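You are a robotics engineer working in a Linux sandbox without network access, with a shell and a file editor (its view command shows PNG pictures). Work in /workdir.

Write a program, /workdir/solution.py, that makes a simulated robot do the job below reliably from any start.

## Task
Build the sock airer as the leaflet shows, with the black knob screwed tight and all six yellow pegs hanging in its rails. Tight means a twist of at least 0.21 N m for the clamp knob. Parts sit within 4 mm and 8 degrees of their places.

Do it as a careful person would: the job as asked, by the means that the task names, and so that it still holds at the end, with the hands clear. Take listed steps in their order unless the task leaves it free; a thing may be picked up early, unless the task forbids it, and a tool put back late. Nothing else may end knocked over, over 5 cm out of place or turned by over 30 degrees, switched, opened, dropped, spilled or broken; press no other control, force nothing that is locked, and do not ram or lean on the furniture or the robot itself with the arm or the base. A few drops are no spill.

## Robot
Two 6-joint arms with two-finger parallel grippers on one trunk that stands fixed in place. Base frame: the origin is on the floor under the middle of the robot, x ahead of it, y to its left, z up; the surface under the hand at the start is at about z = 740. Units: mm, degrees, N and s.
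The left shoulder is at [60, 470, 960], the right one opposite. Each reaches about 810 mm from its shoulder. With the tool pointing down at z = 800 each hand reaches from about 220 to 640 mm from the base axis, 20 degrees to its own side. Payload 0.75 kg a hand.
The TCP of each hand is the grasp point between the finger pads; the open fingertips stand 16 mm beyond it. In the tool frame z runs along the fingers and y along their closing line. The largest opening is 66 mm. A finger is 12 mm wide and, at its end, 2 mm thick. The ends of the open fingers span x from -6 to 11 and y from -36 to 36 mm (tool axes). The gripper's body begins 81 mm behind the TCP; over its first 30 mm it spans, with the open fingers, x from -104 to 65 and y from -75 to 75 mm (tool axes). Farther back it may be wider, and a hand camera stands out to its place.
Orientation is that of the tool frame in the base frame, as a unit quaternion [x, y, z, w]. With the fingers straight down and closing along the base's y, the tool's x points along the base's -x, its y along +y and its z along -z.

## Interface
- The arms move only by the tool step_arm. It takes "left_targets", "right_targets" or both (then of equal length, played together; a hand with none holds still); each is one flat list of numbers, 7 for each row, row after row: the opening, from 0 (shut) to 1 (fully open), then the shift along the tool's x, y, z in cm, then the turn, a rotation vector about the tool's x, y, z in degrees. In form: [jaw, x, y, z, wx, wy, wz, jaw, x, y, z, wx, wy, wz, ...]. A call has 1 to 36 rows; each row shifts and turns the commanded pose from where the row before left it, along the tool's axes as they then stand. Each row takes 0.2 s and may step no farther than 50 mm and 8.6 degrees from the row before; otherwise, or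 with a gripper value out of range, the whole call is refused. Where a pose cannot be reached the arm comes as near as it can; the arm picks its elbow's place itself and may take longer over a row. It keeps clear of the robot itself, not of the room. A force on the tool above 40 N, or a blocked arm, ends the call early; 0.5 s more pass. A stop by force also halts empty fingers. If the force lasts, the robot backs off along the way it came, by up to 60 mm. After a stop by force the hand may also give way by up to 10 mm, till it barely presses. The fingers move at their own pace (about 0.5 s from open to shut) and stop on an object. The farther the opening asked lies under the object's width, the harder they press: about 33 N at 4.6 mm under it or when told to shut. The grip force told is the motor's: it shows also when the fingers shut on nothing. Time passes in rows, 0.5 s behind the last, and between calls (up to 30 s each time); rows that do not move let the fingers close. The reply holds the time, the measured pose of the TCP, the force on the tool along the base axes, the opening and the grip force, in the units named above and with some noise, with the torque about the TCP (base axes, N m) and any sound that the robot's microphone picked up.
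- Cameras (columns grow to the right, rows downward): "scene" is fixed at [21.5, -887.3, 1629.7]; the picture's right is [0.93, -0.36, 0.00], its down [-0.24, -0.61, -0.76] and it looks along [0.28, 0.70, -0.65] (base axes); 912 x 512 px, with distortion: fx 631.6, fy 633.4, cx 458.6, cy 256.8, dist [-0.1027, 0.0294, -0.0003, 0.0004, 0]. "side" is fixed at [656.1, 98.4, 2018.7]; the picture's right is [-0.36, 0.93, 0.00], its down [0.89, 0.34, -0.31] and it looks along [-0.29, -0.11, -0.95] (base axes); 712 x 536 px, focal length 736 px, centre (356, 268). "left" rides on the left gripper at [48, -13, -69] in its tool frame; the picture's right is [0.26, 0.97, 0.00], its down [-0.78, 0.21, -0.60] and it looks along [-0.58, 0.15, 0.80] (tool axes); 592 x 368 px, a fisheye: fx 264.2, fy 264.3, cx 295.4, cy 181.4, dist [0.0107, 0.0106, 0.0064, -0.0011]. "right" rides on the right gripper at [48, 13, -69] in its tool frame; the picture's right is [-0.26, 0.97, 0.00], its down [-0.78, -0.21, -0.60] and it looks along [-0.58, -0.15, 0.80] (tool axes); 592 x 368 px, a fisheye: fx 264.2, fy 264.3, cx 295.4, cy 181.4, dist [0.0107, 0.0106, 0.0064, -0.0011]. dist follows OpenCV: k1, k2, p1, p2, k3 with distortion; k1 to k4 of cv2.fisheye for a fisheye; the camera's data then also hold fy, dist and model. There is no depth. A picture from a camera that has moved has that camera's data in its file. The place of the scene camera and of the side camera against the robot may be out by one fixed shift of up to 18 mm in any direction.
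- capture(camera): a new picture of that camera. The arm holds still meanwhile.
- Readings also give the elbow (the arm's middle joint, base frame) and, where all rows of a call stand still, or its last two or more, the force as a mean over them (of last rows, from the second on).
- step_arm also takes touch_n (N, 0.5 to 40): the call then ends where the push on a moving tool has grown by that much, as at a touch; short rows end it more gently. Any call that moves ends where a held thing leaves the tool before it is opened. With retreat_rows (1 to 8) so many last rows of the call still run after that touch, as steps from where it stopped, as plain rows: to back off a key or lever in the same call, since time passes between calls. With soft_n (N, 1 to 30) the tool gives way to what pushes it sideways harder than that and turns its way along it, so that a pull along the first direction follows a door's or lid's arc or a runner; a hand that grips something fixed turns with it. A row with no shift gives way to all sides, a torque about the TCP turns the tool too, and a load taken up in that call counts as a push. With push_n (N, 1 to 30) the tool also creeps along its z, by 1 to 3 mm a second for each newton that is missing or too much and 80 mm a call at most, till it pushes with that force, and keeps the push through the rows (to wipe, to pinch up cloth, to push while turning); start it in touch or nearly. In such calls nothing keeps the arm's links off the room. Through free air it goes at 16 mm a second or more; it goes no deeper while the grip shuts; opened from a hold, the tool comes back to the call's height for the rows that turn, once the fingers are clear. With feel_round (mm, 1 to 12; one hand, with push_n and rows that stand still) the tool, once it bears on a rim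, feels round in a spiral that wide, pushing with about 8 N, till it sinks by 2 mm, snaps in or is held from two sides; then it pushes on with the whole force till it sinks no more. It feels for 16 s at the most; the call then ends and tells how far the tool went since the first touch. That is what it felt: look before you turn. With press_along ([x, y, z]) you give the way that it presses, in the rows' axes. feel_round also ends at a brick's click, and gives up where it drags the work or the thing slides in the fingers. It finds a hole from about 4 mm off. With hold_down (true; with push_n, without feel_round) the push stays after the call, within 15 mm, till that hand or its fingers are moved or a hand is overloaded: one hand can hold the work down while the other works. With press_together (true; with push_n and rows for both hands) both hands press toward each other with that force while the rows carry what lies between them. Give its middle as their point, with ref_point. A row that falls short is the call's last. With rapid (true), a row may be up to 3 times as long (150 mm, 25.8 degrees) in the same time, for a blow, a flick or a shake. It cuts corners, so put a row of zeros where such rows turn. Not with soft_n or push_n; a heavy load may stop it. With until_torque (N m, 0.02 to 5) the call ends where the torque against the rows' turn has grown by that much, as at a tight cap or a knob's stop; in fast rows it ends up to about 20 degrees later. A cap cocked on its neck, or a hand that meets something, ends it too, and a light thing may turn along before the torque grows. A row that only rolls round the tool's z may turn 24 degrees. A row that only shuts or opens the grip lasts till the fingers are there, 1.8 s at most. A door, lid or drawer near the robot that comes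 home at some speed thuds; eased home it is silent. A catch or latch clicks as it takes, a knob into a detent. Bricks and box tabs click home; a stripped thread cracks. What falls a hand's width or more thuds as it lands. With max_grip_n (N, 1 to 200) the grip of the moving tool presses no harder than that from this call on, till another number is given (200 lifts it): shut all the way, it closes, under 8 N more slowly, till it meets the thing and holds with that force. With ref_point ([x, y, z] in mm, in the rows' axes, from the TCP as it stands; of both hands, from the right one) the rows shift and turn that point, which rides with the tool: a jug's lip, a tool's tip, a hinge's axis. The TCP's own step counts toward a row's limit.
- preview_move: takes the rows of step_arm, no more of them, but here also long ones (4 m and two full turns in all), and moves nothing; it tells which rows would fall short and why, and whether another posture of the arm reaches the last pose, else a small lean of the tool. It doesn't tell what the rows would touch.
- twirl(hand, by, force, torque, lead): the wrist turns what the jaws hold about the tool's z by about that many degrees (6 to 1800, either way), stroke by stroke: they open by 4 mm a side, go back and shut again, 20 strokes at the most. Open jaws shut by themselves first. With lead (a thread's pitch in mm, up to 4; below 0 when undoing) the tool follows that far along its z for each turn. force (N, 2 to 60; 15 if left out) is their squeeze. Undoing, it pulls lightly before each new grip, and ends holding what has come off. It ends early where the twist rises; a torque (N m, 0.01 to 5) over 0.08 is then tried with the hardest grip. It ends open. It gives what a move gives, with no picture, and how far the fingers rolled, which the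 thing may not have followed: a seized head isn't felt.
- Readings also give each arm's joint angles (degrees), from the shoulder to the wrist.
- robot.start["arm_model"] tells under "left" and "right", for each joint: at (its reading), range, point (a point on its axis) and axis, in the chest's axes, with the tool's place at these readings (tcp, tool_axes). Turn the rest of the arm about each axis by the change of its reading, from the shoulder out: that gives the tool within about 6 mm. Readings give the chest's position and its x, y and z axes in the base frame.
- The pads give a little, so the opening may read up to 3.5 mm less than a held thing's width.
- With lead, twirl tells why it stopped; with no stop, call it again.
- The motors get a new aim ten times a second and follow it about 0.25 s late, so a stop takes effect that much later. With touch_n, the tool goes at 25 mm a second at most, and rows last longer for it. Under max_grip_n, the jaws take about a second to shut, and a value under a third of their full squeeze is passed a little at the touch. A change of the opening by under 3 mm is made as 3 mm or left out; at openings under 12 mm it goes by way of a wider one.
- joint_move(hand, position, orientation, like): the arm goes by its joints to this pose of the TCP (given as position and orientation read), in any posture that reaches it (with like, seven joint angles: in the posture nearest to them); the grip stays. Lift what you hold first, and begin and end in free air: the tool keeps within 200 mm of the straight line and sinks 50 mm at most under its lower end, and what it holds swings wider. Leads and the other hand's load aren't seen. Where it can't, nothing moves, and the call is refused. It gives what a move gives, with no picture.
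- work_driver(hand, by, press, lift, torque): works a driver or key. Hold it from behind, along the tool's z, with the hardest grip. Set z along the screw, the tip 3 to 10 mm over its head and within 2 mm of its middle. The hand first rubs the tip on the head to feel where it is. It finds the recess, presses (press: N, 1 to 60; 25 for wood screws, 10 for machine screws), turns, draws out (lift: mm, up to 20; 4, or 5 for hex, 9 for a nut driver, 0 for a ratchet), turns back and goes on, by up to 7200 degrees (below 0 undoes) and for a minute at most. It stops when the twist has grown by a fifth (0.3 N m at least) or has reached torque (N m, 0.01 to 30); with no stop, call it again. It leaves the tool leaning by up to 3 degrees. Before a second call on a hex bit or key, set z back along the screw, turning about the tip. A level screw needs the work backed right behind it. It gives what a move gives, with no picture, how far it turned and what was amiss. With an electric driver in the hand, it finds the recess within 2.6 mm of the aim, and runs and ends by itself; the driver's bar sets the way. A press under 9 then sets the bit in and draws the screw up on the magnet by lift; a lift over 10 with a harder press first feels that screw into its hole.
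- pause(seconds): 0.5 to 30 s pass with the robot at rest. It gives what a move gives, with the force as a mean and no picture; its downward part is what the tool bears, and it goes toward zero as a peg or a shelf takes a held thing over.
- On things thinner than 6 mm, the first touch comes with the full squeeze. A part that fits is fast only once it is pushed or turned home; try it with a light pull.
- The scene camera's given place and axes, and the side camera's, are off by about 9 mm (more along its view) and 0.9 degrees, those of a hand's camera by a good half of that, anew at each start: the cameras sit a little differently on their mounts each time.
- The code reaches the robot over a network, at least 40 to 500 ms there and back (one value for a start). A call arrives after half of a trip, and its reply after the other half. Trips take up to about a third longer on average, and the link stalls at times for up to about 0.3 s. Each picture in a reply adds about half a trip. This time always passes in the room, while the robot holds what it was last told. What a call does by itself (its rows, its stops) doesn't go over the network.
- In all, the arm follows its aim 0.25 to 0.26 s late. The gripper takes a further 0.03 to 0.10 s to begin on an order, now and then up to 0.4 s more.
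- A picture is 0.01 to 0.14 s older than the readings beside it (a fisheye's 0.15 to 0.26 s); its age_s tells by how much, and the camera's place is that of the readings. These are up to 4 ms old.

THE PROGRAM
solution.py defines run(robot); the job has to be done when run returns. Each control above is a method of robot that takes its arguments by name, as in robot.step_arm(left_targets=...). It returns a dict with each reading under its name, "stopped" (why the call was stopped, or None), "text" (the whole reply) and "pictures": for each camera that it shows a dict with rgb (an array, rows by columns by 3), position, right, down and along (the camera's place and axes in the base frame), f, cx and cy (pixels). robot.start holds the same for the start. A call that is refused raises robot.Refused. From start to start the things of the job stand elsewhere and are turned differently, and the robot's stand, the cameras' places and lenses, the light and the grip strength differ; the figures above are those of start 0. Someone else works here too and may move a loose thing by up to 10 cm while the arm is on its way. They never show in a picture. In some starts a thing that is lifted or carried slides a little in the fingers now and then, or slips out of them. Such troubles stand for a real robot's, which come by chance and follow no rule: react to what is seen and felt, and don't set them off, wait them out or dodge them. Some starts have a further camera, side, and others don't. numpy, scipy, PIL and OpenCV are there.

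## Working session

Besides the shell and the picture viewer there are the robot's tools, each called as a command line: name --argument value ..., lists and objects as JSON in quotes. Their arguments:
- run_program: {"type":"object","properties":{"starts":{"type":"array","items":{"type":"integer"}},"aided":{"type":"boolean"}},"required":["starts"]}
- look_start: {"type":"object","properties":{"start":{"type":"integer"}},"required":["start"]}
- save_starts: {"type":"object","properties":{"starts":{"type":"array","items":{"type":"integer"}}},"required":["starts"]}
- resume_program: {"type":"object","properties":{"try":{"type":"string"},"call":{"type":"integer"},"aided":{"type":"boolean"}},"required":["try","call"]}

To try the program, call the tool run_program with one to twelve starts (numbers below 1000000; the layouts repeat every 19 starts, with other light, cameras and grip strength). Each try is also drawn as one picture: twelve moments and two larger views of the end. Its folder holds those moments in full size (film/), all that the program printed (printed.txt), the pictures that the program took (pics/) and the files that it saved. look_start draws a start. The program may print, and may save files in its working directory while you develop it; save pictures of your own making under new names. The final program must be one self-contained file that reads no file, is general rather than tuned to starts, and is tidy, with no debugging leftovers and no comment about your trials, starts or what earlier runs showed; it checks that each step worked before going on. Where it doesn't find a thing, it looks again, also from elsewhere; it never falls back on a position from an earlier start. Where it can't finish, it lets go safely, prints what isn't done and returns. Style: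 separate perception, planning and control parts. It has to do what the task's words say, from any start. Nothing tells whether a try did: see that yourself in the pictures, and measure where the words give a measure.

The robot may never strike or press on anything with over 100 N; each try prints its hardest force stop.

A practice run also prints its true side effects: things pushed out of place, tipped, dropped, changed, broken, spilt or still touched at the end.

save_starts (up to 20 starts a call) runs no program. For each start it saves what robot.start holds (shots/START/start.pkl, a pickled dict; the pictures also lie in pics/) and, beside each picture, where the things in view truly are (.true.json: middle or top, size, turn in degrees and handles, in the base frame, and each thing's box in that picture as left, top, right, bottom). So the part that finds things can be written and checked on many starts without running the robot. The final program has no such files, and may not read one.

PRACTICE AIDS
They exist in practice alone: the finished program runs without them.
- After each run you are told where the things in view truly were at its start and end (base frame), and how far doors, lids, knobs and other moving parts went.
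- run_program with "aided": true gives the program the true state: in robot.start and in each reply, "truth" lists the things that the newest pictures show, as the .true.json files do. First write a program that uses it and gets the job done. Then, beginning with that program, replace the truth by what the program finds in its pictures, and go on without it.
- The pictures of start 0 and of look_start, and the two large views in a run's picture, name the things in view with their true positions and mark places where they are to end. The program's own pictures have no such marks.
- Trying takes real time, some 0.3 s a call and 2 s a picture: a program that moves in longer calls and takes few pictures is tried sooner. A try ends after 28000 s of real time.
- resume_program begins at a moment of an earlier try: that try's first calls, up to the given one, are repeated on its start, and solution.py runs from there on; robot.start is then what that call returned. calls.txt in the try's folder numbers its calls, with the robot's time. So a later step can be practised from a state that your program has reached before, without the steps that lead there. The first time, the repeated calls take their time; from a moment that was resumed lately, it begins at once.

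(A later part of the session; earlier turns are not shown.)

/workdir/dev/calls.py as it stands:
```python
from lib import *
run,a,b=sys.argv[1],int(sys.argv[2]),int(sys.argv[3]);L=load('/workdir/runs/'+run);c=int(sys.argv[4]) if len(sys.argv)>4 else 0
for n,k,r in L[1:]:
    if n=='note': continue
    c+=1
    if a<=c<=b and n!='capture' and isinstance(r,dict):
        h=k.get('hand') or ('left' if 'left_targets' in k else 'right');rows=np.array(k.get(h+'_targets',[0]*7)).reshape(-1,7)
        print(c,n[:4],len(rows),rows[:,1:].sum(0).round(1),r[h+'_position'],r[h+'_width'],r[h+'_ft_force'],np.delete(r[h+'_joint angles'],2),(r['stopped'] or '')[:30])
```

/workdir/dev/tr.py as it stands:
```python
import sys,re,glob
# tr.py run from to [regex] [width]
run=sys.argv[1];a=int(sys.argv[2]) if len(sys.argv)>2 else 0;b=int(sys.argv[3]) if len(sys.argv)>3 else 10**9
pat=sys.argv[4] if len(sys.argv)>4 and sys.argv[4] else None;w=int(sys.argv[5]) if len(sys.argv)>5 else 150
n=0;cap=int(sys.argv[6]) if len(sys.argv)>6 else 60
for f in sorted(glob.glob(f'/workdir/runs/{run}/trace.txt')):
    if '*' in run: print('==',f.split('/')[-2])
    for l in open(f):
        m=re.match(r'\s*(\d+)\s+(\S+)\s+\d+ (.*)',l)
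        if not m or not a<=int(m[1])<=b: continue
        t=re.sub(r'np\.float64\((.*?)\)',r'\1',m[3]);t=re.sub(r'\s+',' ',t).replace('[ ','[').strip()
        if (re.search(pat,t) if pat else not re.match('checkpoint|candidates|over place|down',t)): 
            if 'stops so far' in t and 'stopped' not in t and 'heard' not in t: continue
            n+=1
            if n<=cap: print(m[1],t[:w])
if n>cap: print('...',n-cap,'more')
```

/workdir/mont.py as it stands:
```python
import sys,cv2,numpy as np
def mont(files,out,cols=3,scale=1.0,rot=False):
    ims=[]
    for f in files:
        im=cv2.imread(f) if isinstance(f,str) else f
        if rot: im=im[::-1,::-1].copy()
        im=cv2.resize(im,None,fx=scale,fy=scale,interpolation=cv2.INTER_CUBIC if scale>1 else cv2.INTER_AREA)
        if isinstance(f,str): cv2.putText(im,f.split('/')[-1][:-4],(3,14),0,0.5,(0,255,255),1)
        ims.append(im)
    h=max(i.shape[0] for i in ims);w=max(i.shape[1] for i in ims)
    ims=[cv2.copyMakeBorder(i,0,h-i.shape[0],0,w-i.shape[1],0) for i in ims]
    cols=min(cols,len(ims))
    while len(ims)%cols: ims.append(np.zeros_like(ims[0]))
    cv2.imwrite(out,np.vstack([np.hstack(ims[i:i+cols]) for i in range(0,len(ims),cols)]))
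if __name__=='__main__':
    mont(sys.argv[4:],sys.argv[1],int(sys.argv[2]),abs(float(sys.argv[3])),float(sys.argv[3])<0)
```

run_program --starts '[29,30,36,37,40,42,43,48,49]'

```text
start 29: the program ran to its end; ended at 3544 s after 1885 calls; force stops 1, the hardest at 40 N; side effects: none; picture: runs/034_start29/film.png
truly, at the start (base frame, mm): airer base middle [508.0, -53.0, 765.0], turned -171.0 degrees; airer post middle [555.0, -277.0, 847.0], turned -88.0 degrees; square hub middle [542.0, -373.0, 746.0], turned -123.0 degrees; white rail middle [534.0, 197.0, 749.0], turned 166.0 degrees; red rail middle [474.0, 96.0, 749.0], turned -3.0 degrees; sock peg middle [506.0, -184.0, 773.0], turned 21.0 degrees; sock peg middle [482.0, -184.0, 748.0], turned 149.0 degrees; sock peg middle [360.0, -386.0, 773.0], turned 10.0 degrees; sock peg middle [409.0, -363.0, 773.0], turned 26.0 degrees; sock peg middle [616.0, -199.0, 773.0], turned 110.0 degrees; sock peg middle [623.0, -335.0, 773.0], turned 51.0 degrees; round clamp disc middle [353.0, -19.0, 745.0], turned -178.0 degrees; clamp knob middle [375.0, -113.0, 751.0], turned 148.0 degrees; peg block middle [405.0, -245.0, 758.0], turned -90.0 degrees; post block middle [555.0, -277.0, 760.0], turned -88.0 degrees; roller cover middle [460.0, -465.0, 793.0], turned 90.0 degrees
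truly, at the end (base frame, mm): airer base middle [368.0, -86.0, 765.0], turned 166.0 degrees; airer post middle [561.0, -125.0, 749.0], turned 151.0 degrees; square hub middle [542.0, -373.0, 746.0], turned -123.0 degrees; white rail middle [534.0, 197.0, 749.0], turned 166.0 degrees; red rail middle [474.0, 96.0, 749.0], turned -3.0 degrees; sock peg middle [458.0, -388.0, 773.0], turned -72.0 degrees; sock peg middle [490.0, -199.0, 773.0], turned 42.0 degrees; sock peg middle [360.0, -386.0, 773.0], turned 10.0 degrees; sock peg middle [409.0, -363.0, 773.0], turned 26.0 degrees; sock peg middle [324.0, -305.0, 773.0], turned -2.0 degrees; sock peg middle [621.0, -392.0, 748.0], turned -122.0 degrees; round clamp disc middle [348.0, -455.0, 745.0], turned -55.0 degrees; clamp knob middle [613.0, -435.0, 751.0], turned 37.0 degrees; roller cover middle [460.0, -465.0, 793.0], turned 90.0 degrees; spool middle [430.0, -560.0, 781.0], turned 90.0 degrees; roller handle middle [540.0, -550.0, 831.0], turned -90.0 degrees
truly, parts that move: door lever turns from 0 (shut) to 40 (open) degrees: -0 at the start, -0 to -0 on the way, -0 at the end; light switch rocker turns from -7 (shut) to 7 (open) degrees: 7 at the start, 7 to 7 on the way, 7 at the end
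Trouble: the airer is not where it was
Trouble: the post is not where it was
Trouble: stopped in row 4 (right hand): the force on the tool passed its limit at 40 N (the readings are from after the stop); the commanded pose is now the measured one
Not done: post, hub, white rail, red rail, disc, knob, tightening, peg, peg, peg, peg, peg, peg
cpu 162 MB 301 calls 1885 t 3543.9

start 30: the program ran to its end; ended at 1714 s after 714 calls; force stops 0; side effects: none; picture: runs/034_start30/film.png
truly, at the start (base frame, mm): airer base middle [450.0, 112.0, 765.0], turned -96.0 degrees; airer post middle [499.0, -129.0, 847.0], turned -96.0 degrees; square hub middle [504.0, -27.0, 746.0], turned -4.0 degrees; white rail middle [417.0, 310.0, 749.0], turned -15.0 degrees; red rail middle [436.0, 226.0, 749.0], turned 2.0 degrees; sock peg middle [488.0, -208.0, 773.0], turned -53.0 degrees; sock peg middle [428.0, -23.0, 773.0], turned 51.0 degrees; sock peg middle [585.0, -255.0, 773.0], turned -114.0 degrees; sock peg middle [294.0, 20.0, 773.0], turned 150.0 degrees; sock peg middle [583.0, -162.0, 773.0], turned 101.0 degrees; sock peg middle [279.0, -134.0, 773.0], turned 111.0 degrees; round clamp disc middle [309.0, 84.0, 745.0], turned 90.0 degrees; clamp knob middle [476.0, -262.0, 751.0], turned -50.0 degrees; peg block middle [355.0, -95.0, 758.0], turned -90.0 degrees; roller cover middle [410.0, -315.0, 793.0], turned 90.0 degrees; post block middle [499.0, -129.0, 760.0], turned -96.0 degrees
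truly, at the end (base frame, mm): airer base middle [319.0, 59.0, 765.0], turned -120.0 degrees; airer post middle [320.0, 59.0, 857.0], turned -30.0 degrees; square hub middle [319.0, 59.0, 912.0], turned -30.0 degrees; white rail middle [319.0, 59.0, 927.0], turned 60.0 degrees; red rail middle [319.0, 59.0, 927.0], turned 150.0 degrees; sock peg middle [501.0, -193.0, 750.0], turned 99.0 degrees; sock peg middle [247.0, 102.0, 919.0], turned 150.0 degrees; sock peg middle [264.0, -38.0, 919.0], turned -120.0 degrees; sock peg middle [375.0, 156.0, 919.0], turned -120.0 degrees; sock peg middle [288.0, 5.0, 919.0], turned 59.0 degrees; sock peg middle [350.0, 113.0, 919.0], turned -120.0 degrees; round clamp disc middle [319.0, 59.0, 941.0], turned 8.0 degrees; clamp knob middle [320.0, 59.0, 957.0], turned 76.0 degrees; spool middle [380.0, -410.0, 781.0], turned 90.0 degrees; end cap middle [330.0, -500.0, 748.0], turned 90.0 degrees; roller handle middle [490.0, -400.0, 831.0], turned -90.0 degrees
truly, parts that move: light switch rocker turns from -7 (shut) to 7 (open) degrees: 7 at the start, 7 to 7 on the way, 7 at the end
Trouble: the peg is not where it was
Trouble: no way to take the peg
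Trouble: no way to take the peg
Trouble: no way to take the peg
Trouble: no way to take the peg
Trouble: no way to take the peg
Trouble: no way to take the peg
Not done: peg
cpu 191 MB 297 calls 714 t 1714.3

start 36: the program ran to its end; ended at 1242 s after 568 calls; force stops 0; side effects: none; picture: runs/034_start36/film.png
truly, at the start (base frame, mm): airer base middle [472.0, 13.0, 765.0], turned -87.0 degrees; airer post middle [502.0, -247.0, 847.0], turned -93.0 degrees; square hub middle [521.0, -143.0, 746.0], turned 52.0 degrees; white rail middle [413.0, 180.0, 749.0], turned 3.0 degrees; red rail middle [443.0, 115.0, 749.0], turned 0.0 degrees; sock peg middle [389.0, -329.0, 773.0], turned -64.0 degrees; sock peg middle [454.0, -111.0, 773.0], turned 62.0 degrees; sock peg middle [304.0, 94.0, 773.0], turned -53.0 degrees; sock peg middle [327.0, -310.0, 773.0], turned 73.0 degrees; sock peg middle [292.0, -85.0, 773.0], turned -116.0 degrees; sock peg middle [472.0, -367.0, 773.0], turned -1.0 degrees; round clamp disc middle [439.0, 276.0, 745.0], turned 80.0 degrees; clamp knob middle [324.0, 1.0, 751.0], turned -28.0 degrees; peg block middle [355.0, -195.0, 758.0], turned -90.0 degrees; post block middle [502.0, -247.0, 760.0], turned -93.0 degrees; roller cover middle [410.0, -415.0, 793.0], turned 90.0 degrees
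truly, at the end (base frame, mm): airer base middle [321.0, -41.0, 765.0], turned -122.0 degrees; airer post middle [321.0, -41.0, 857.0], turned -32.0 degrees; square hub middle [321.0, -41.0, 912.0], turned 55.0 degrees; white rail middle [321.0, -41.0, 927.0], turned -35.0 degrees; red rail middle [321.0, -41.0, 927.0], turned -125.0 degrees; sock peg middle [372.0, -78.0, 919.0], turned 145.0 degrees; sock peg middle [271.0, -6.0, 919.0], turned 145.0 degrees; sock peg middle [370.0, 28.0, 919.0], turned -125.0 degrees; sock peg middle [412.0, -107.0, 919.0], turned 145.0 degrees; sock peg middle [229.0, 24.0, 919.0], turned 144.0 degrees; sock peg middle [273.0, -111.0, 919.0], turned 55.0 degrees; round clamp disc middle [321.0, -41.0, 941.0], turned 127.0 degrees; clamp knob middle [321.0, -41.0, 957.0], turned 155.0 degrees; roller cover middle [410.0, -415.0, 793.0], turned 90.0 degrees; spool middle [380.0, -510.0, 781.0], turned 90.0 degrees; roller handle middle [490.0, -500.0, 831.0], turned -90.0 degrees
The airer is built.
cpu 108 MB 299 calls 568 t 1242.0

start 37: the program ran to its end; ended at 1140 s after 524 calls; force stops 0; side effects: none; picture: runs/034_start37/film.png
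truly, at the start (base frame, mm): airer base middle [474.0, -18.0, 765.0], turned -75.0 degrees; airer post middle [502.0, -286.0, 847.0], turned -118.0 degrees; square hub middle [478.0, -174.0, 746.0], turned 3.0 degrees; white rail middle [459.0, 146.0, 749.0], turned -3.0 degrees; red rail middle [380.0, 237.0, 749.0], turned 25.0 degrees; sock peg middle [291.0, 103.0, 773.0], turned 167.0 degrees; sock peg middle [512.0, -403.0, 773.0], turned 2.0 degrees; sock peg middle [463.0, -408.0, 773.0], turned 179.0 degrees; sock peg middle [423.0, -248.0, 773.0], turned 8.0 degrees; sock peg middle [336.0, -145.0, 773.0], turned -8.0 degrees; sock peg middle [350.0, -380.0, 773.0], turned 83.0 degrees; round clamp disc middle [332.0, 6.0, 745.0], turned -29.0 degrees; clamp knob middle [329.0, -67.0, 751.0], turned 75.0 degrees; peg block middle [355.0, -245.0, 758.0], turned -90.0 degrees; post block middle [502.0, -286.0, 760.0], turned -118.0 degrees; roller cover middle [410.0, -465.0, 793.0], turned 90.0 degrees
truly, at the end (base frame, mm): airer base middle [314.0, -50.0, 765.0], turned -122.0 degrees; airer post middle [314.0, -50.0, 857.0], turned -122.0 degrees; square hub middle [314.0, -51.0, 912.0], turned -33.0 degrees; white rail middle [314.0, -51.0, 927.0], turned -33.0 degrees; red rail middle [314.0, -51.0, 927.0], turned 57.0 degrees; sock peg middle [221.0, 11.0, 919.0], turned -34.0 degrees; sock peg middle [267.0, -122.0, 919.0], turned 57.0 degrees; sock peg middle [366.0, -85.0, 919.0], turned -33.0 degrees; sock peg middle [262.0, -17.0, 919.0], turned -34.0 degrees; sock peg middle [407.0, -112.0, 919.0], turned -33.0 degrees; sock peg middle [361.0, 21.0, 919.0], turned -123.0 degrees; round clamp disc middle [314.0, -51.0, 941.0], turned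 -91.0 degrees; clamp knob middle [314.0, -50.0, 957.0], turned -147.0 degrees; roller cover middle [410.0, -465.0, 793.0], turned 90.0 degrees; spool middle [380.0, -560.0, 781.0], turned 90.0 degrees; roller handle middle [490.0, -550.0, 831.0], turned -90.0 degrees
truly, parts that move: light switch rocker turns from -7 (shut) to 7 (open) degrees: 7 at the start, 7 to 7 on the way, 7 at the end; door lever turns from 0 (shut) to 40 (open) degrees: -0 at the start, -0 to -0 on the way, -0 at the end
The airer is built.
cpu 110 MB 299 calls 524 t 1140.1

start 40: the program ran to its end; ended at 1277 s after 591 calls; force stops 0; side effects: none; picture: runs/034_start40/film.png
truly, at the start (base frame, mm): airer base middle [467.0, 68.0, 765.0], turned 174.0 degrees; airer post middle [465.0, -212.0, 847.0], turned -110.0 degrees; square hub middle [454.0, -61.0, 746.0], turned 78.0 degrees; white rail middle [453.0, 297.0, 749.0], turned 35.0 degrees; red rail middle [440.0, 180.0, 749.0], turned 1.0 degrees; sock peg middle [525.0, -128.0, 773.0], turned 135.0 degrees; sock peg middle [284.0, -161.0, 773.0], turned -93.0 degrees; sock peg middle [379.0, -248.0, 773.0], turned -54.0 degrees; sock peg middle [287.0, -102.0, 773.0], turned 61.0 degrees; sock peg middle [495.0, -343.0, 773.0], turned 6.0 degrees; sock peg middle [552.0, -44.0, 773.0], turned 7.0 degrees; round clamp disc middle [329.0, 118.0, 745.0], turned 78.0 degrees; clamp knob middle [343.0, -1.0, 751.0], turned -156.0 degrees; peg block middle [355.0, -145.0, 758.0], turned -90.0 degrees; post block middle [465.0, -213.0, 760.0], turned -110.0 degrees; roller cover middle [410.0, -365.0, 793.0], turned 90.0 degrees
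truly, at the end (base frame, mm): airer base middle [332.0, 42.0, 765.0], turned 146.0 degrees; airer post middle [332.0, 42.0, 857.0], turned -34.0 degrees; square hub middle [332.0, 42.0, 912.0], turned 145.0 degrees; white rail middle [332.0, 41.0, 927.0], turned 55.0 degrees; red rail middle [332.0, 42.0, 927.0], turned 145.0 degrees; sock peg middle [401.0, -7.0, 919.0], turned -35.0 degrees; sock peg middle [268.0, -50.0, 919.0], turned 55.0 degrees; sock peg middle [296.0, -9.0, 919.0], turned -125.0 degrees; sock peg middle [262.0, 90.0, 919.0], turned -35.0 degrees; sock peg middle [395.0, 133.0, 919.0], turned 55.0 degrees; sock peg middle [368.0, 92.0, 919.0], turned 55.0 degrees; round clamp disc middle [332.0, 41.0, 941.0], turned -142.0 degrees; clamp knob middle [332.0, 42.0, 957.0], turned 111.0 degrees; spool middle [380.0, -460.0, 781.0], turned 90.0 degrees; roller cover middle [410.0, -365.0, 793.0], turned 90.0 degrees; roller handle middle [490.0, -450.0, 831.0], turned -90.0 degrees
truly, parts that move: light switch rocker turns from -7 (shut) to 7 (open) degrees: 7 at the start, 7 to 7 on the way, 7 at the end
The airer is built.
cpu 123 MB 295 calls 591 t 1276.5

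start 42: the program ran to its end; ended at 1147 s after 539 calls; force stops 0; side effects: none; picture: runs/034_start42/film.png
truly, at the start (base frame, mm): airer base middle [485.0, -42.0, 765.0], turned -80.0 degrees; airer post middle [465.0, -331.0, 847.0], turned -111.0 degrees; square hub middle [520.0, -223.0, 746.0], turned -104.0 degrees; white rail middle [413.0, 140.0, 749.0], turned -4.0 degrees; red rail middle [522.0, 232.0, 749.0], turned 2.0 degrees; sock peg middle [282.0, -354.0, 773.0], turned 87.0 degrees; sock peg middle [589.0, -284.0, 773.0], turned 137.0 degrees; sock peg middle [285.0, -276.0, 773.0], turned -87.0 degrees; sock peg middle [323.0, -121.0, 773.0], turned -179.0 degrees; sock peg middle [337.0, -429.0, 773.0], turned -112.0 degrees; sock peg middle [346.0, -364.0, 773.0], turned 85.0 degrees; round clamp disc middle [311.0, 43.0, 745.0], turned 89.0 degrees; clamp knob middle [361.0, -55.0, 751.0], turned 44.0 degrees; peg block middle [355.0, -245.0, 758.0], turned -90.0 degrees; roller cover middle [410.0, -465.0, 793.0], turned 90.0 degrees; post block middle [465.0, -331.0, 760.0], turned -111.0 degrees
truly, at the end (base frame, mm): airer base middle [319.0, -77.0, 765.0], turned -111.0 degrees; airer post middle [319.0, -77.0, 857.0], turned 160.0 degrees; square hub middle [319.0, -77.0, 912.0], turned -113.0 degrees; white rail middle [319.0, -77.0, 927.0], turned -23.0 degrees; red rail middle [319.0, -77.0, 927.0], turned -113.0 degrees; sock peg middle [422.0, -121.0, 919.0], turned 157.0 degrees; sock peg middle [352.0, 2.0, 919.0], turned -114.0 degrees; sock peg middle [216.0, -33.0, 919.0], turned -24.0 degrees; sock peg middle [262.0, -53.0, 919.0], turned -23.0 degrees; sock peg middle [286.0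, -156.0, 919.0], turned 67.0 degrees; sock peg middle [375.0, -101.0, 919.0], turned 157.0 degrees; round clamp disc middle [319.0, -77.0, 941.0], turned 70.0 degrees; clamp knob middle [319.0, -77.0, 957.0], turned -169.0 degrees; roller cover middle [410.0, -465.0, 793.0], turned 90.0 degrees; spool middle [380.0, -560.0, 781.0], turned 90.0 degrees; roller handle middle [490.0, -550.0, 831.0], turned -90.0 degrees
truly, parts that move: door lever turns from 0 (shut) to 40 (open) degrees: -0 at the start, -0 to -0 on the way, -0 at the end; light switch rocker turns from -7 (shut) to 7 (open) degrees: 7 at the start, 7 to 7 on the way, 7 at the end
The airer is built.
cpu 117 MB 294 calls 539 t 1147.2

start 43: the program ran to its end; ended at 1338 s after 590 calls; force stops 0; side effects: none; picture: runs/034_start43/film.png
truly, at the start (base frame, mm): airer base middle [484.0, 69.0, 765.0], turned -86.0 degrees; airer post middle [497.0, -212.0, 847.0], turned -79.0 degrees; square hub middle [510.0, -87.0, 746.0], turned -51.0 degrees; white rail middle [402.0, 287.0, 749.0], turned 158.0 degrees; red rail middle [459.0, 186.0, 749.0], turned 1.0 degrees; sock peg middle [380.0, -307.0, 773.0], turned 68.0 degrees; sock peg middle [289.0, 66.0, 773.0], turned -58.0 degrees; sock peg middle [301.0, 7.0, 773.0], turned -23.0 degrees; sock peg middle [675.0, -187.0, 773.0], turned 0.0 degrees; sock peg middle [438.0, -120.0, 773.0], turned -117.0 degrees; sock peg middle [410.0, -41.0, 773.0], turned -25.0 degrees; round clamp disc middle [359.0, 106.0, 745.0], turned 98.0 degrees; clamp knob middle [355.0, 24.0, 751.0], turned 84.0 degrees; peg block middle [355.0, -145.0, 758.0], turned -90.0 degrees; post block middle [497.0, -212.0, 760.0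], turned -79.0 degrees; roller cover middle [410.0, -365.0, 793.0], turned 90.0 degrees
truly, at the end (base frame, mm): airer base middle [323.0, 42.0, 765.0], turned -121.0 degrees; airer post middle [323.0, 42.0, 857.0], turned -121.0 degrees; square hub middle [323.0, 42.0, 912.0], turned -33.0 degrees; white rail middle [323.0, 42.0, 927.0], turned -125.0 degrees; red rail middle [323.0, 42.0, 927.0], turned 146.0 degrees; sock peg middle [288.0, -8.0, 919.0], turned -125.0 degrees; sock peg middle [253.0, 90.0, 919.0], turned -34.0 degrees; sock peg middle [387.0, 135.0, 919.0], turned -124.0 degrees; sock peg middle [394.0, -4.0, 919.0], turned 147.0 degrees; sock peg middle [260.0, -49.0, 919.0], turned -125.0 degrees; sock peg middle [358.0, 94.0, 919.0], turned -125.0 degrees; round clamp disc middle [323.0, 42.0, 941.0], turned -33.0 degrees; clamp knob middle [323.0, 42.0, 957.0], turned 154.0 degrees; spool middle [380.0, -460.0, 781.0], turned 90.0 degrees; roller cover middle [410.0, -365.0, 793.0], turned 90.0 degrees; roller handle middle [490.0, -450.0, 831.0], turned -90.0 degrees
The airer is built.
cpu 127 MB 296 calls 590 t 1338.2

start 48: the program ran to its end; ended at 1502 s after 614 calls; force stops 0; side effects: none; picture: runs/034_start48/film.png
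truly, at the start (base frame, mm): airer base middle [508.0, -53.0, 765.0], turned -171.0 degrees; airer post middle [555.0, -277.0, 847.0], turned -88.0 degrees; square hub middle [542.0, -373.0, 746.0], turned -123.0 degrees; white rail middle [534.0, 197.0, 749.0], turned 166.0 degrees; red rail middle [474.0, 96.0, 749.0], turned -3.0 degrees; sock peg middle [506.0, -184.0, 773.0], turned 21.0 degrees; sock peg middle [482.0, -184.0, 748.0], turned 149.0 degrees; sock peg middle [360.0, -386.0, 773.0], turned 10.0 degrees; sock peg middle [409.0, -363.0, 773.0], turned 26.0 degrees; sock peg middle [616.0, -199.0, 773.0], turned 110.0 degrees; sock peg middle [623.0, -335.0, 773.0], turned 51.0 degrees; round clamp disc middle [353.0, -19.0, 745.0], turned -178.0 degrees; clamp knob middle [375.0, -113.0, 751.0], turned 148.0 degrees; peg block middle [405.0, -245.0, 758.0], turned -90.0 degrees; post block middle [555.0, -277.0, 760.0], turned -88.0 degrees; roller cover middle [460.0, -465.0, 793.0], turned 90.0 degrees
truly, at the end (base frame, mm): airer base middle [374.0, -84.0, 765.0], turned 165.0 degrees; airer post middle [373.0, -84.0, 857.0], turned -15.0 degrees; square hub middle [373.0, -84.0, 912.0], turned 163.0 degrees; white rail middle [373.0, -84.0, 927.0], turned 164.0 degrees; red rail middle [373.0, -84.0, 927.0], turned -108.0 degrees; sock peg middle [265.0, -52.0, 919.0], turned -16.0 degrees; sock peg middle [399.0, -3.0, 919.0], turned -107.0 degrees; sock peg middle [481.0, -115.0, 919.0], turned 164.0 degrees; sock peg middle [314.0, -67.0, 919.0], turned 164.0 degrees; sock peg middle [348.0, -164.0, 919.0], turned -107.0 degrees; sock peg middle [433.0, -101.0, 919.0], turned -16.0 degrees; round clamp disc middle [374.0, -84.0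, 941.0], turned 140.0 degrees; clamp knob middle [373.0, -84.0, 957.0], turned -43.0 degrees; roller cover middle [460.0, -465.0, 793.0], turned 90.0 degrees; spool middle [430.0, -560.0, 781.0], turned 90.0 degrees; roller handle middle [540.0, -550.0, 831.0], turned -90.0 degrees
truly, parts that move: door lever turns from 0 (shut) to 40 (open) degrees: -0 at the start, -0 to -0 on the way, -0 at the end; light switch rocker turns from -7 (shut) to 7 (open) degrees: 7 at the start, 7 to 7 on the way, 7 at the end
The airer is built.
cpu 131 MB 295 calls 614 t 1501.6

start 49: the program ran to its end; ended at 1271 s after 398 calls; force stops 0; side effects: none; picture: runs/034_start49/film.png
truly, at the start (base frame, mm): airer base middle [450.0, 112.0, 765.0], turned -96.0 degrees; airer post middle [499.0, -129.0, 847.0], turned -96.0 degrees; square hub middle [504.0, -27.0, 746.0], turned -4.0 degrees; white rail middle [417.0, 310.0, 749.0], turned -15.0 degrees; red rail middle [436.0, 226.0, 749.0], turned 2.0 degrees; sock peg middle [488.0, -208.0, 773.0], turned -53.0 degrees; sock peg middle [428.0, -23.0, 773.0], turned 51.0 degrees; sock peg middle [585.0, -255.0, 773.0], turned -114.0 degrees; sock peg middle [294.0, 20.0, 773.0], turned 150.0 degrees; sock peg middle [583.0, -162.0, 773.0], turned 101.0 degrees; sock peg middle [279.0, -134.0, 773.0], turned 111.0 degrees; round clamp disc middle [309.0, 84.0, 745.0], turned 90.0 degrees; clamp knob middle [476.0, -262.0, 751.0], turned -50.0 degrees; clothes brush middle [335.0, -710.0, 795.0], turned -10.0 degrees; sticky roll middle [350.0, -810.0, 780.0], turned 90.0 degrees; sticky roll middle [435.0, -825.0, 780.0], turned 90.0 degrees
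truly, at the end (base frame, mm): airer base middle [319.0, 58.0, 765.0], turned -120.0 degrees; airer post middle [390.0, -510.0, 760.0], turned 180.0 degrees; square hub middle [504.0, -27.0, 746.0], turned -4.0 degrees; white rail middle [417.0, 310.0, 749.0], turned -15.0 degrees; red rail middle [436.0, 226.0, 749.0], turned 2.0 degrees; sock peg middle [469.0, -222.0, 748.0], turned -53.0 degrees; sock peg middle [575.0, 407.0, 773.0], turned 168.0 degrees; sock peg middle [585.0, -255.0, 773.0], turned -114.0 degrees; sock peg middle [501.0, 389.0, 773.0], turned -171.0 degrees; sock peg middle [488.0, 52.0, 773.0], turned 60.0 degrees; sock peg middle [543.0, 353.0, 773.0], turned -106.0 degrees; round clamp disc middle [418.0, 397.0, 745.0], turned -72.0 degrees; clamp knob middle [476.0, -262.0, 751.0], turned -50.0 degrees; spool middle [380.0, -410.0, 781.0], turned 90.0 degrees; end cap middle [326.0, -510.0, 748.0], turned 90.0 degrees; roller handle middle [490.0, -400.0, 831.0], turned -90.0 degrees
truly, parts that move: light switch rocker turns from -7 (shut) to 7 (open) degrees: 7 at the start, 7 to 7 on the way, 7 at the end
Trouble: the post has slipped out of the fingers
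Trouble: the post is not to be seen
Trouble: the post is not to be seen
Trouble: the post is not to be seen
Trouble: the post is not to be seen
Trouble: the post is not to be seen
Trouble: the post is not to be seen
Not done: post, hub, white rail, red rail, disc, knob, tightening, peg, peg, peg, peg, peg, peg
cpu 340 MB 313 calls 398 t 1271.2
```

```bash
cd /workdir; python dev/tr.py 034_start29 90 420 "TROUBLE|RESULT|stock|SEATED|RETHINK|relay for|says|direct|free|down|gripped|watch|slid" 150 60
```

```text
90 gripped peg 17.10 18 [-2.08 -0.53 -1.12 -0.2 -0.47 0.52]
95 down [0.14 1.32 1.24 0.16 0.15 0.07]
98 relay for peg 7 [488.42 -192.08] 35.47 right [318.58 -507.96]
104 gripped peg 18.90 20 [-0.14 -0.03 1.1 -0.04 0.01 0.27]
110 down [0.22 -0.08 0.57 -0.19 0.06 0.06]
113 relay for peg 7 [318.46 -541.89] 21.99 right [498. -210.]
119 gripped peg 18.90 20 [0.6 -0.03 0.22 -0.07 0.07 -0. ]
127 down [1.12 -0.77 3.99 -0.37 -0.22 0.23]
130 relay for peg 9 [623.56 -208.37] 20.23 right [570. -450.]
130 direct post 1 [561.06 -286.04] 5.50 right
136 gripped post 17.10 18 [-0.93 -0.93 0.24 -0. -0.32 0. ]
139 watch 58.71 0.12 [-0.12 0.34 -0.3 ] [163.41] [v019]
141 watch 99.39 0.10 [-0.03 0.56 -0.18] [163.41] [v020]
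143 watch 89.30 0.20 [0.59 0.03 0.17] [163.41] [v021]
143 TROUBLE the airer is not where it was ['step', 'add_part', 'seat', 'insert', 'look_past_load']
147 down [2.77 -9.1 15.75 -1.78 -0.9 -0.17]
150 TROUBLE the post is not where it was ['empty_hand', 'put_down', 'look_at']
186 stock [] [] [('base', [447.0, -76.0, 766.0], 168, 1.0), ('hub', [548.0, -382.0, 746.0], 57, 1.0), ('red rail', [484.0, 90.0, 749.0], -3, 1.0), ('white
186 relay for post 1 [563.49 -199.83] 82.14 right [523.98 -233.9 ]
194 gripped post 17.10 18 [1.28 -4.77 -1.45 1.12 1.2 0.46]
201 down [2.21 2.11 4.14 -0.98 -0.51 0.98]
204 slide 3.33 right
209 says step_arm ['stopped in row 4 (right hand): the force on the tool passed its limit at 40 N (the readings are from after the stop); the commanded po
210 TROUBLE stopped in row 4 (right hand): the force on the tool passed its limit at 40 N (the readings are from after the stop); the commanded pose is no
248 stock [] [] [('base', [447.0, -76.0, 766.0], 167, 1.0), ('hub', [547.0, -382.0, 746.0], 57, 1.0), ('red rail', [484.0, 90.0, 749.0], -3, 1.0), ('white
248 slide 3.27 right
256 gripped base 31.90 32 [-7.63 -2.41 -11.88 1.07 -1.92 -0.94]
258 slid None [3.86 6.9 1.14 1.06 -0.38 0.85] [10.2 9.6 -13.2]
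262 slide 3.11 right
270 gripped base 31.90 32 [-0.55 -0.53 -0.96 0.18 -0.02 0.07]
271 slid None [4.16 10.42 12.79 3.94 -1.69 0.21] [-8.9 -9. -7.6]
275 slide 3.06 right
281 gripped base 31.90 32 [-4.71 6.95 6.17 -0.94 -0.36 -0.23]
282 slid None [5.51 15.05 9.69 4.67 -1.88 0.22] [-8.6 -10.9 -8.8]
286 slide 3.06 right
292 gripped base 31.90 32 [-0.16 0.2 -0.01 -0.09 -0.13 0.24]
293 slid None [6.25 14.72 7.57 4.35 -1.97 0.15] [-8.3 -9.3 -7.7]
297 slide 3.06 right
303 gripped base 31.90 32 [-0.63 -0.41 0.01 0.04 -0.08 0.19]
304 slid None [7.14 13.64 7.98 4.79 -2.12 0.14] [-7.7 -10.6 -8.4]
308 slide 3.06 right
314 gripped base 31.90 32 [-1.73 3.69 2.64 -0.38 -0.05 -0.2 ]
315 slid None [9.72 17.71 6.39 5.22 -2.18 0.21] [-7.8 -10.3 -9.2]
319 slide 3.05 right
325 gripped base 31.90 32 [-0.6 1.34 1.04 0. -0.12 0.04]
326 slid None [9.79 19.56 4.67 5.08 -2.47 -0. ] [-7.1 -10.6 -7.8]
330 slide 3.05 right
336 gripped base 31.90 32 [0.72 -1.27 -1.48 0.41 0.22 0.23]
337 slid None [10.27 19.36 5.03 5.13 -2.46 0.15] [-8. -10.4 -8.2]
341 slide 3.06 right
347 gripped base 31.90 32 [1.04 -2.34 -2.62 0.73 0.24 0.31]
348 slid None [10.94 18.23 5.13 5.35 -2.63 0.12] [-6.8 -10. -8. ]
352 slide 3.05 right
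358 gripped base 31.90 32 [-0.77 -0.39 0.66 -0.17 -0.27 0.28]
359 slid None [9.3 20.53 3.18 5.49 -2.33 0.39] [-7.7 -9.5 -7.8]
363 slide 3.05 right
370 gripped base 31.90 32 [-0.07 -0.44 1.03 0.09 0.05 0.07]
371 slid None [8.63 18.93 4.7 5.11 -2.44 -0.14] [-7.4 -9.4 -8.3]
375 slide 3.05 right
381 gripped base 31.90 32 [0.77 0.7 0.05 -0.11 0.1 0.12]
... 11 more
```

```bash
cd /workdir; python dev/tr.py 034_start49 100 260 "TROUBLE|RESULT|stock|SEATED|RETHINK|says|direct|free|gripped|load|look|candidates" 200 40; echo; python dev/tr.py 034_start30 0 720 "TROUBLE|RETHINK|says|direct|free|relay for" 150 50
```

```text
101 gripped peg 16.90 18 [1.8 0.63 -0.83 -0.27 -0. -0.22]
104 load peg 0.77 [-3.16 -0.01 0.45 -0.03 -3.96 0.09]
111 look at peg 0.70 [4.47 0.46 0.08 -0.01 -0.05 -0.68] [v014]
116 look at peg 0.68 [-1.76 -0.21 -0.09 0.08 -0.07 1.68] [v015]
119 gripped peg 16.90 18 [-0.39 -0.09 -0.75 0.17 0.03 0.13]
122 load peg 0.80 [0.66 0.04 -1.57 -0.46 -1.08 0.49]
128 look at peg 0.56 [0.55 -1.05 0.34 -0.1 -0.03 1.61] [v017]
128 direct post 1 [501.38 -125.3 ] 11.39 right
132 look at post 0.72 [-1.45 -0.05 0.28 0. 0.03 1.1 ] [v018]
135 gripped post 17.10 18 [0.26 0.4 -0.15 0.26 0.11 -0.07]
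136 TROUBLE the post has slipped out of the fingers ['step', 'add_part', 'seat', 'pick', 'glide', 'follow', 'play']
156 says step_arm ['heard: thud']
170 candidates white rail [([415.0, 315.0], 1.18, 0.62), ([415.0, 315.0], 1.14, 0.62), ([394.0, 320.0], 1.03, 0.33), ([381.0, -409.0], 0.99, 0.31)]
170 candidates post block [([504.0, -154.0], 1.06, 0.84), ([637.0, 312.0], 0.84, 0.24), ([449.0, -506.0], 0.82, 0.3), ([494.0, -400.0], 0.82, 0.41)]
170 candidates post [([504.0, -154.0], 1.2, 0.16), ([379.0, -408.0], 0.95, 0.28)]
170 candidates peg [([472.0, -219.0], 1.02, 0.73), ([472.0, -219.0], 0.98, 0.73), ([590.0, -256.0], 0.87, 0.37), ([572.0, 406.0], 0.85, 0.42)]
170 candidates post [([504.0, -154.0], 1.2, 0.16), ([379.0, -408.0], 1.05, 0.28)]
170 stock [] ['post'] [('base', [318.0, 61.0, 766.0], 61, 1.0), ('hub', [505.0, -23.0, 746.0], -3, 1.0), ('red rail', [435.0, 231.0, 749.0], 2, 1.0), ('peg', [587.0, -251.0, 772.0], 64, 1.0), ('knob', [47
176 candidates white rail [([415.0, 314.0], 1.17, 0.62), ([415.0, 314.0], 1.14, 0.62), ([380.0, -408.0], 1.07, 0.24), ([380.0, -408.0], 1.03, 0.22)]
176 candidates post [([505.0, -154.0], 1.2, 0.17), ([380.0, -408.0], 1.05, 0.24)]
176 candidates post [([505.0, -154.0], 1.2, 0.17), ([380.0, -408.0], 1.12, 0.24)]
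176 stock [] ['post'] [('base', [318.0, 61.0, 766.0], 61, 1.0), ('hub', [505.0, -23.0, 746.0], -3, 1.0), ('red rail', [435.0, 231.0, 749.0], 2, 1.0), ('peg', [588.0, -252.0, 772.0], 65, 1.0), ('knob', [47
176 TROUBLE the post is not to be seen ['step']
210 candidates white rail [([416.0, 314.0], 1.18, 0.62), ([416.0, 314.0], 1.16, 0.62), ([394.0, 320.0], 1.03, 0.31), ([380.0, -412.0], 0.98, 0.3)]
210 candidates post [([505.0, -154.0], 1.2, 0.16), ([379.0, -407.0], 0.96, 0.36)]
210 candidates post [([505.0, -154.0], 1.2, 0.16), ([379.0, -408.0], 1.05, 0.31)]
210 stock [] ['post'] [('base', [319.0, 61.0, 766.0], 60, 1.0), ('hub', [506.0, -23.0, 746.0], -3, 1.0), ('red rail', [435.0, 231.0, 749.0], 2, 1.0), ('peg', [587.0, -252.0, 772.0], 66, 1.0), ('knob', [47
220 candidates white rail [([416.0, 314.0], 1.18, 0.61), ([416.0, 314.0], 1.15, 0.61), ([381.0, -408.0], 1.08, 0.19), ([380.0, -409.0], 1.08, 0.23)]
220 candidates post [([505.0, -154.0], 1.2, 0.16), ([380.0, -408.0], 1.11, 0.21)]
220 candidates post [([505.0, -154.0], 1.2, 0.16), ([380.0, -408.0], 1.14, 0.21)]
220 stock [] ['post'] [('base', [319.0, 61.0, 766.0], 60, 1.0), ('hub', [506.0, -23.0, 746.0], -3, 1.0), ('red rail', [435.0, 231.0, 749.0], 2, 1.0), ('peg', [588.0, -252.0, 772.0], 70, 1.0), ('knob', [48
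220 TROUBLE the post is not to be seen ['step']
256 candidates white rail [([415.0, 314.0], 1.19, 0.62), ([415.0, 314.0], 1.15, 0.62), ([395.0, 321.0], 1.04, 0.24), ([395.0, 320.0], 0.98, 0.27)]
256 candidates post [([504.0, -154.0], 1.2, 0.16)]
256 candidates post [([504.0, -154.0], 1.2, 0.16), ([380.0, -408.0], 1.02, 0.29)]
256 stock [] ['post'] [('base', [319.0, 61.0, 766.0], 61, 1.0), ('hub', [506.0, -23.0, 746.0], -3, 1.0), ('red rail', [435.0, 230.0, 749.0], 2, 1.0), ('peg', [588.0, -252.0, 772.0], 67, 1.0), ('knob', [48

37 relay for peg 11 [293.75 21.72] 14.56 left [480. 402.]
51 relay for disc 5 [309.01 86.4 ] 13.18 left [396. 408.]
79 relay for peg 10 [428.56 -20.01] 12.49 left [552. 414.]
93 relay for peg 11 [586.25 -158.76] 30.03 right [360. -240.]
111 relay for peg 11 [361.04 -240.87] 22.02 right [504. 60.]
126 relay for peg 9 [280.27 -132.77] 13.39 left [516. 354.]
145 direct post 1 [501.64 -125.72] 11.36 right
145 relay for post 1 [501.64 -125.72] 26.94 right [420. 30.]
175 direct hub 2 [505.62 -23.04] 10.11 right
175 relay for hub 2 [505.62 -23.04] 18.37 right [438. 48.]
199 direct white rail 3 [415.5 314.49] 5.17 left
222 direct red rail 4 [435.22 230.7 ] 5.14 left
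248 direct disc 5 [398.37 409.06] 5.32 left
274 direct knob 6 [479.6 -259.21] 10.79 right
274 relay for knob 6 [479.6 -259.21] 15.31 right [324. -240.]
360 says step_arm ['stopped in row 8 (left hand): the torque grew by the amount asked; the commanded pose is now the measured one']
370 direct peg 12 [552.74 414.43] 5.07 left
396 direct peg 10 [481.88 401.69] 5.08 left
421 direct peg 9 [517.16 353.41] 5.20 left
445 direct peg 7 [489.84 -204.64] 5.55 right
449 TROUBLE the peg is not where it was ['step', 'add_part', 'seat', 'pick', 'grip', 'look_at']
483 direct peg 7 [587.06 -251.71] 6.44 right
503 direct peg 8 [501.51 59.22] 7.85 left
548 direct peg 11 [503.99 -189.05] inf left
548 relay for peg 11 [503.99 -189.05] inf None None
548 free peg [] []
548 RETHINK there is little room
548 direct peg 11 [503.99 -189.05] inf left
548 relay for peg 11 [503.99 -189.05] inf None None
548 free peg [] []
548 RETHINK there is little room
548 direct peg 11 [503.99 -189.05] inf left
548 relay for peg 11 [503.99 -189.05] inf None None
548 free peg [] []
548 RETHINK there is little room
548 direct peg 11 [503.99 -189.05] inf left
548 relay for peg 11 [503.99 -189.05] inf None None
548 free peg [] []
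548 TROUBLE no way to take the peg ['step', 'add_part', 'free']
582 direct peg 11 [504.15 -189.2 ] inf left
582 relay for peg 11 [504.15 -189.2 ] inf None None
582 free peg [] []
582 TROUBLE no way to take the peg ['step', 'add_part', 'free']
615 direct peg 11 [504.04 -189.43] inf left
615 relay for peg 11 [504.04 -189.43] inf None None
615 free peg [] []
615 TROUBLE no way to take the peg ['step', 'add_part', 'free']
648 direct peg 11 [504.33 -189.85] inf left
648 relay for peg 11 [504.33 -189.85] inf None None
648 free peg [] []
... 9 more
```

```bash
cd /workdir/dev; python calls.py 034_start49 132 139 | cut -c1-260; python calls.py 034_start29 203 211 | cut -c1-260; python tr.py 034_start29 37 135 "site|slid|slide|look at base" 150 10;  python tr.py 034_start29 248 300 "look at" 150 10; ls ../runs/034_start29 | grep -v "^cp\|^v\|ground"; ls ../runs/034_start29/film
```

```text
133 step 6 [ 0.1 -0.1  2.3 -0.2 -0.  -1.6] [499.5, -127.1, 900.2] 29.8 [1.4, 2.6, 4.4] [ 43.1  37.7  65.9 -15.6  67.4  51.1] 
134 step 2 [ 0.1  0.   0.9 -0.   0.  -0.4] [501.6, -128.0, 891.6] 29.8 [2.0, 2.3, 4.0] [ 42.8  38.2  66.7 -15.6  65.8  50.7] 
135 step 2 [0. 0. 0. 0. 0. 0.] [501.3, -128.3, 890.4] 17.1 [-7.9, -6.2, 2.9] [ 42.8  38.3  66.7 -15.7  65.9  50.7] 
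136 step 12 [-2.7 -0.1 -7.5 -2.1 -2.4  1.3] [502.2, -128.6, 938.0] 11.0 [-1.3, -0.4, -5.9] [ 42.8  36.1  61.4 -15.2  73.   48.6] 
137 step 26 [ 14.7 -38.6 -12.8  -0.1  13.5   0.9] [302.5, -491.5, 1086.3] 11.0 [4.3, 0.7, 2.4] [ -4.8 -25.1 109.7  -0.3  90.3  -0.2] 
138 step 2 [-0.4  0.   0.9 -0.   1.8  0.4] [303.0, -492.3, 1084.8] 11.0 [0.0, 1.2, 3.8] [ -5.1 -24.8 109.7  -0.1  90.3  -0.2] 
139 step 22 [  3.9 -34.3   7.3   1.7  -0.9  13. ] [259.0, 158.8, 1007.5] 32.9 [-2.9, 6.2, -2.6] [60.1  0.4 99.9 -5.1 76.3 53.2] 
203 step 12 [ 0.9  0.7 -6.2 -0.3  0.8 -3.1] [545.6, -152.9, 797.4] 31.0 [11.0, 6.8, -4.5] [ 29.7  49.2  64.6  12.2  55.7 -40.9] 
205 step 10 [ -2.6  13.7  -1.4  -1.2  10.3 -12.7] [425.6, -87.6, 818.9] 45.0 [9.5, 8.2, -4.1] [ 45.3  41.5  73.7   3.1  60.8 -33.9] 
206 step 9 [-3.  -2.   2.5  2.7 -6.3 -1.9] [450.4, -57.9, 817.7] 45.0 [-8.2, -7.0, 1.8] [ 45.1  44.2  69.5   4.9  54.5 -36.7] 
208 step 7 [ 1.5  0.9  2.3 -1.7  5.4  2. ] [451.6, -64.1, 807.3] 44.6 [-2.3, -5.7, 10.9] [ 45.2  46.3  67.2   2.8  57.6 -33.5] 
209 step 4 [ 2.6  2.   2.8 -4.4  4.2 -1.3] [445.7, -66.9, 806.8] 45.0 [-0.1, -0.9, 0.4] [ 44.9  45.5  68.9   4.3  57.4 -34.8] stopped in row 4 (right hand):
210 join 1 [0 0 0 0 0 0] [442.1, -69.8, 807.4] 41.9 [-6.9, -7.1, 1.7] [ 44.9  45.8  67.9   4.4  60.1 -34.9] 
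211 step 2 [0. 0. 0. 0. 0. 0.] [442.1, -69.7, 807.4] 41.9 [-7.1, -7.1, 0.7] [ 44.9  45.8  67.9   4.4  60.1 -34.9] 
37 site [516.67 -59.79] [384. -84.] 165.00
68 slide 4.90 right
72 look at base 0.70 [0.65 -1.25 0.43 -0.04 0.1 -0.37] [v007]
79 slid None [-5.28 -9.84 0.9 -1.74 1.06 -0.56] [7.6 8.8 -13.5]
83 look at base 0.73 [0.48 0.89 0.32 -0.08 0.07 -2.37] [v008]
251 look at base 0.74 [-0.82 0.61 -0. 0.16 0.01 -0.79] [v028]
262 look at base 0.67 [-0.23 0.1 0.55 0.22 0.07 0.41] [v029]
265 look at base 0.70 [-1.46 -0.82 -0.23 0.01 0.02 0.1 ] [v030]
275 look at base 0.60 [1.24 3.04 0.02 -0.13 -0.06 -0.66] [v031]
278 look at base 0.70 [-0.9 -0.03 0.03 0.21 0.02 0.35] [v032]
286 look at base 0.59 [-0.45 0.22 -0.36 -0.08 -0.05 -1.31] [v033]
289 look at base 0.66 [-1. 0.35 0.19 0.12 0.05 0.6 ] [v034]
297 look at base 0.58 [0.13 1.71 -0.27 -0.11 -0.01 -0.59] [v035]
300 look at base 0.69 [-0.66 0.39 0.33 0.19 0.05 0.61] [v036]
calls.txt
film
film.png
log.pkl
pics
printed.txt
solution.py
trace.txt
00_0s.png
01_64s.png
02_197s.png
03_314s.png
04_507s.png
05_782s.png
06_1199s.png
07_1483s.png
08_1834s.png
09_2256s.png
10_3076s.png
11_3544s.png
```

```bash
cd /workdir; python - <<'E'
from mont import mont
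mont([f'runs/034_start29/v0{n}.jpg' for n in (19,21,22,23,25,26,27,28,29)],'view/a.png',3,0.45)
E
```

```text
(no output)
```

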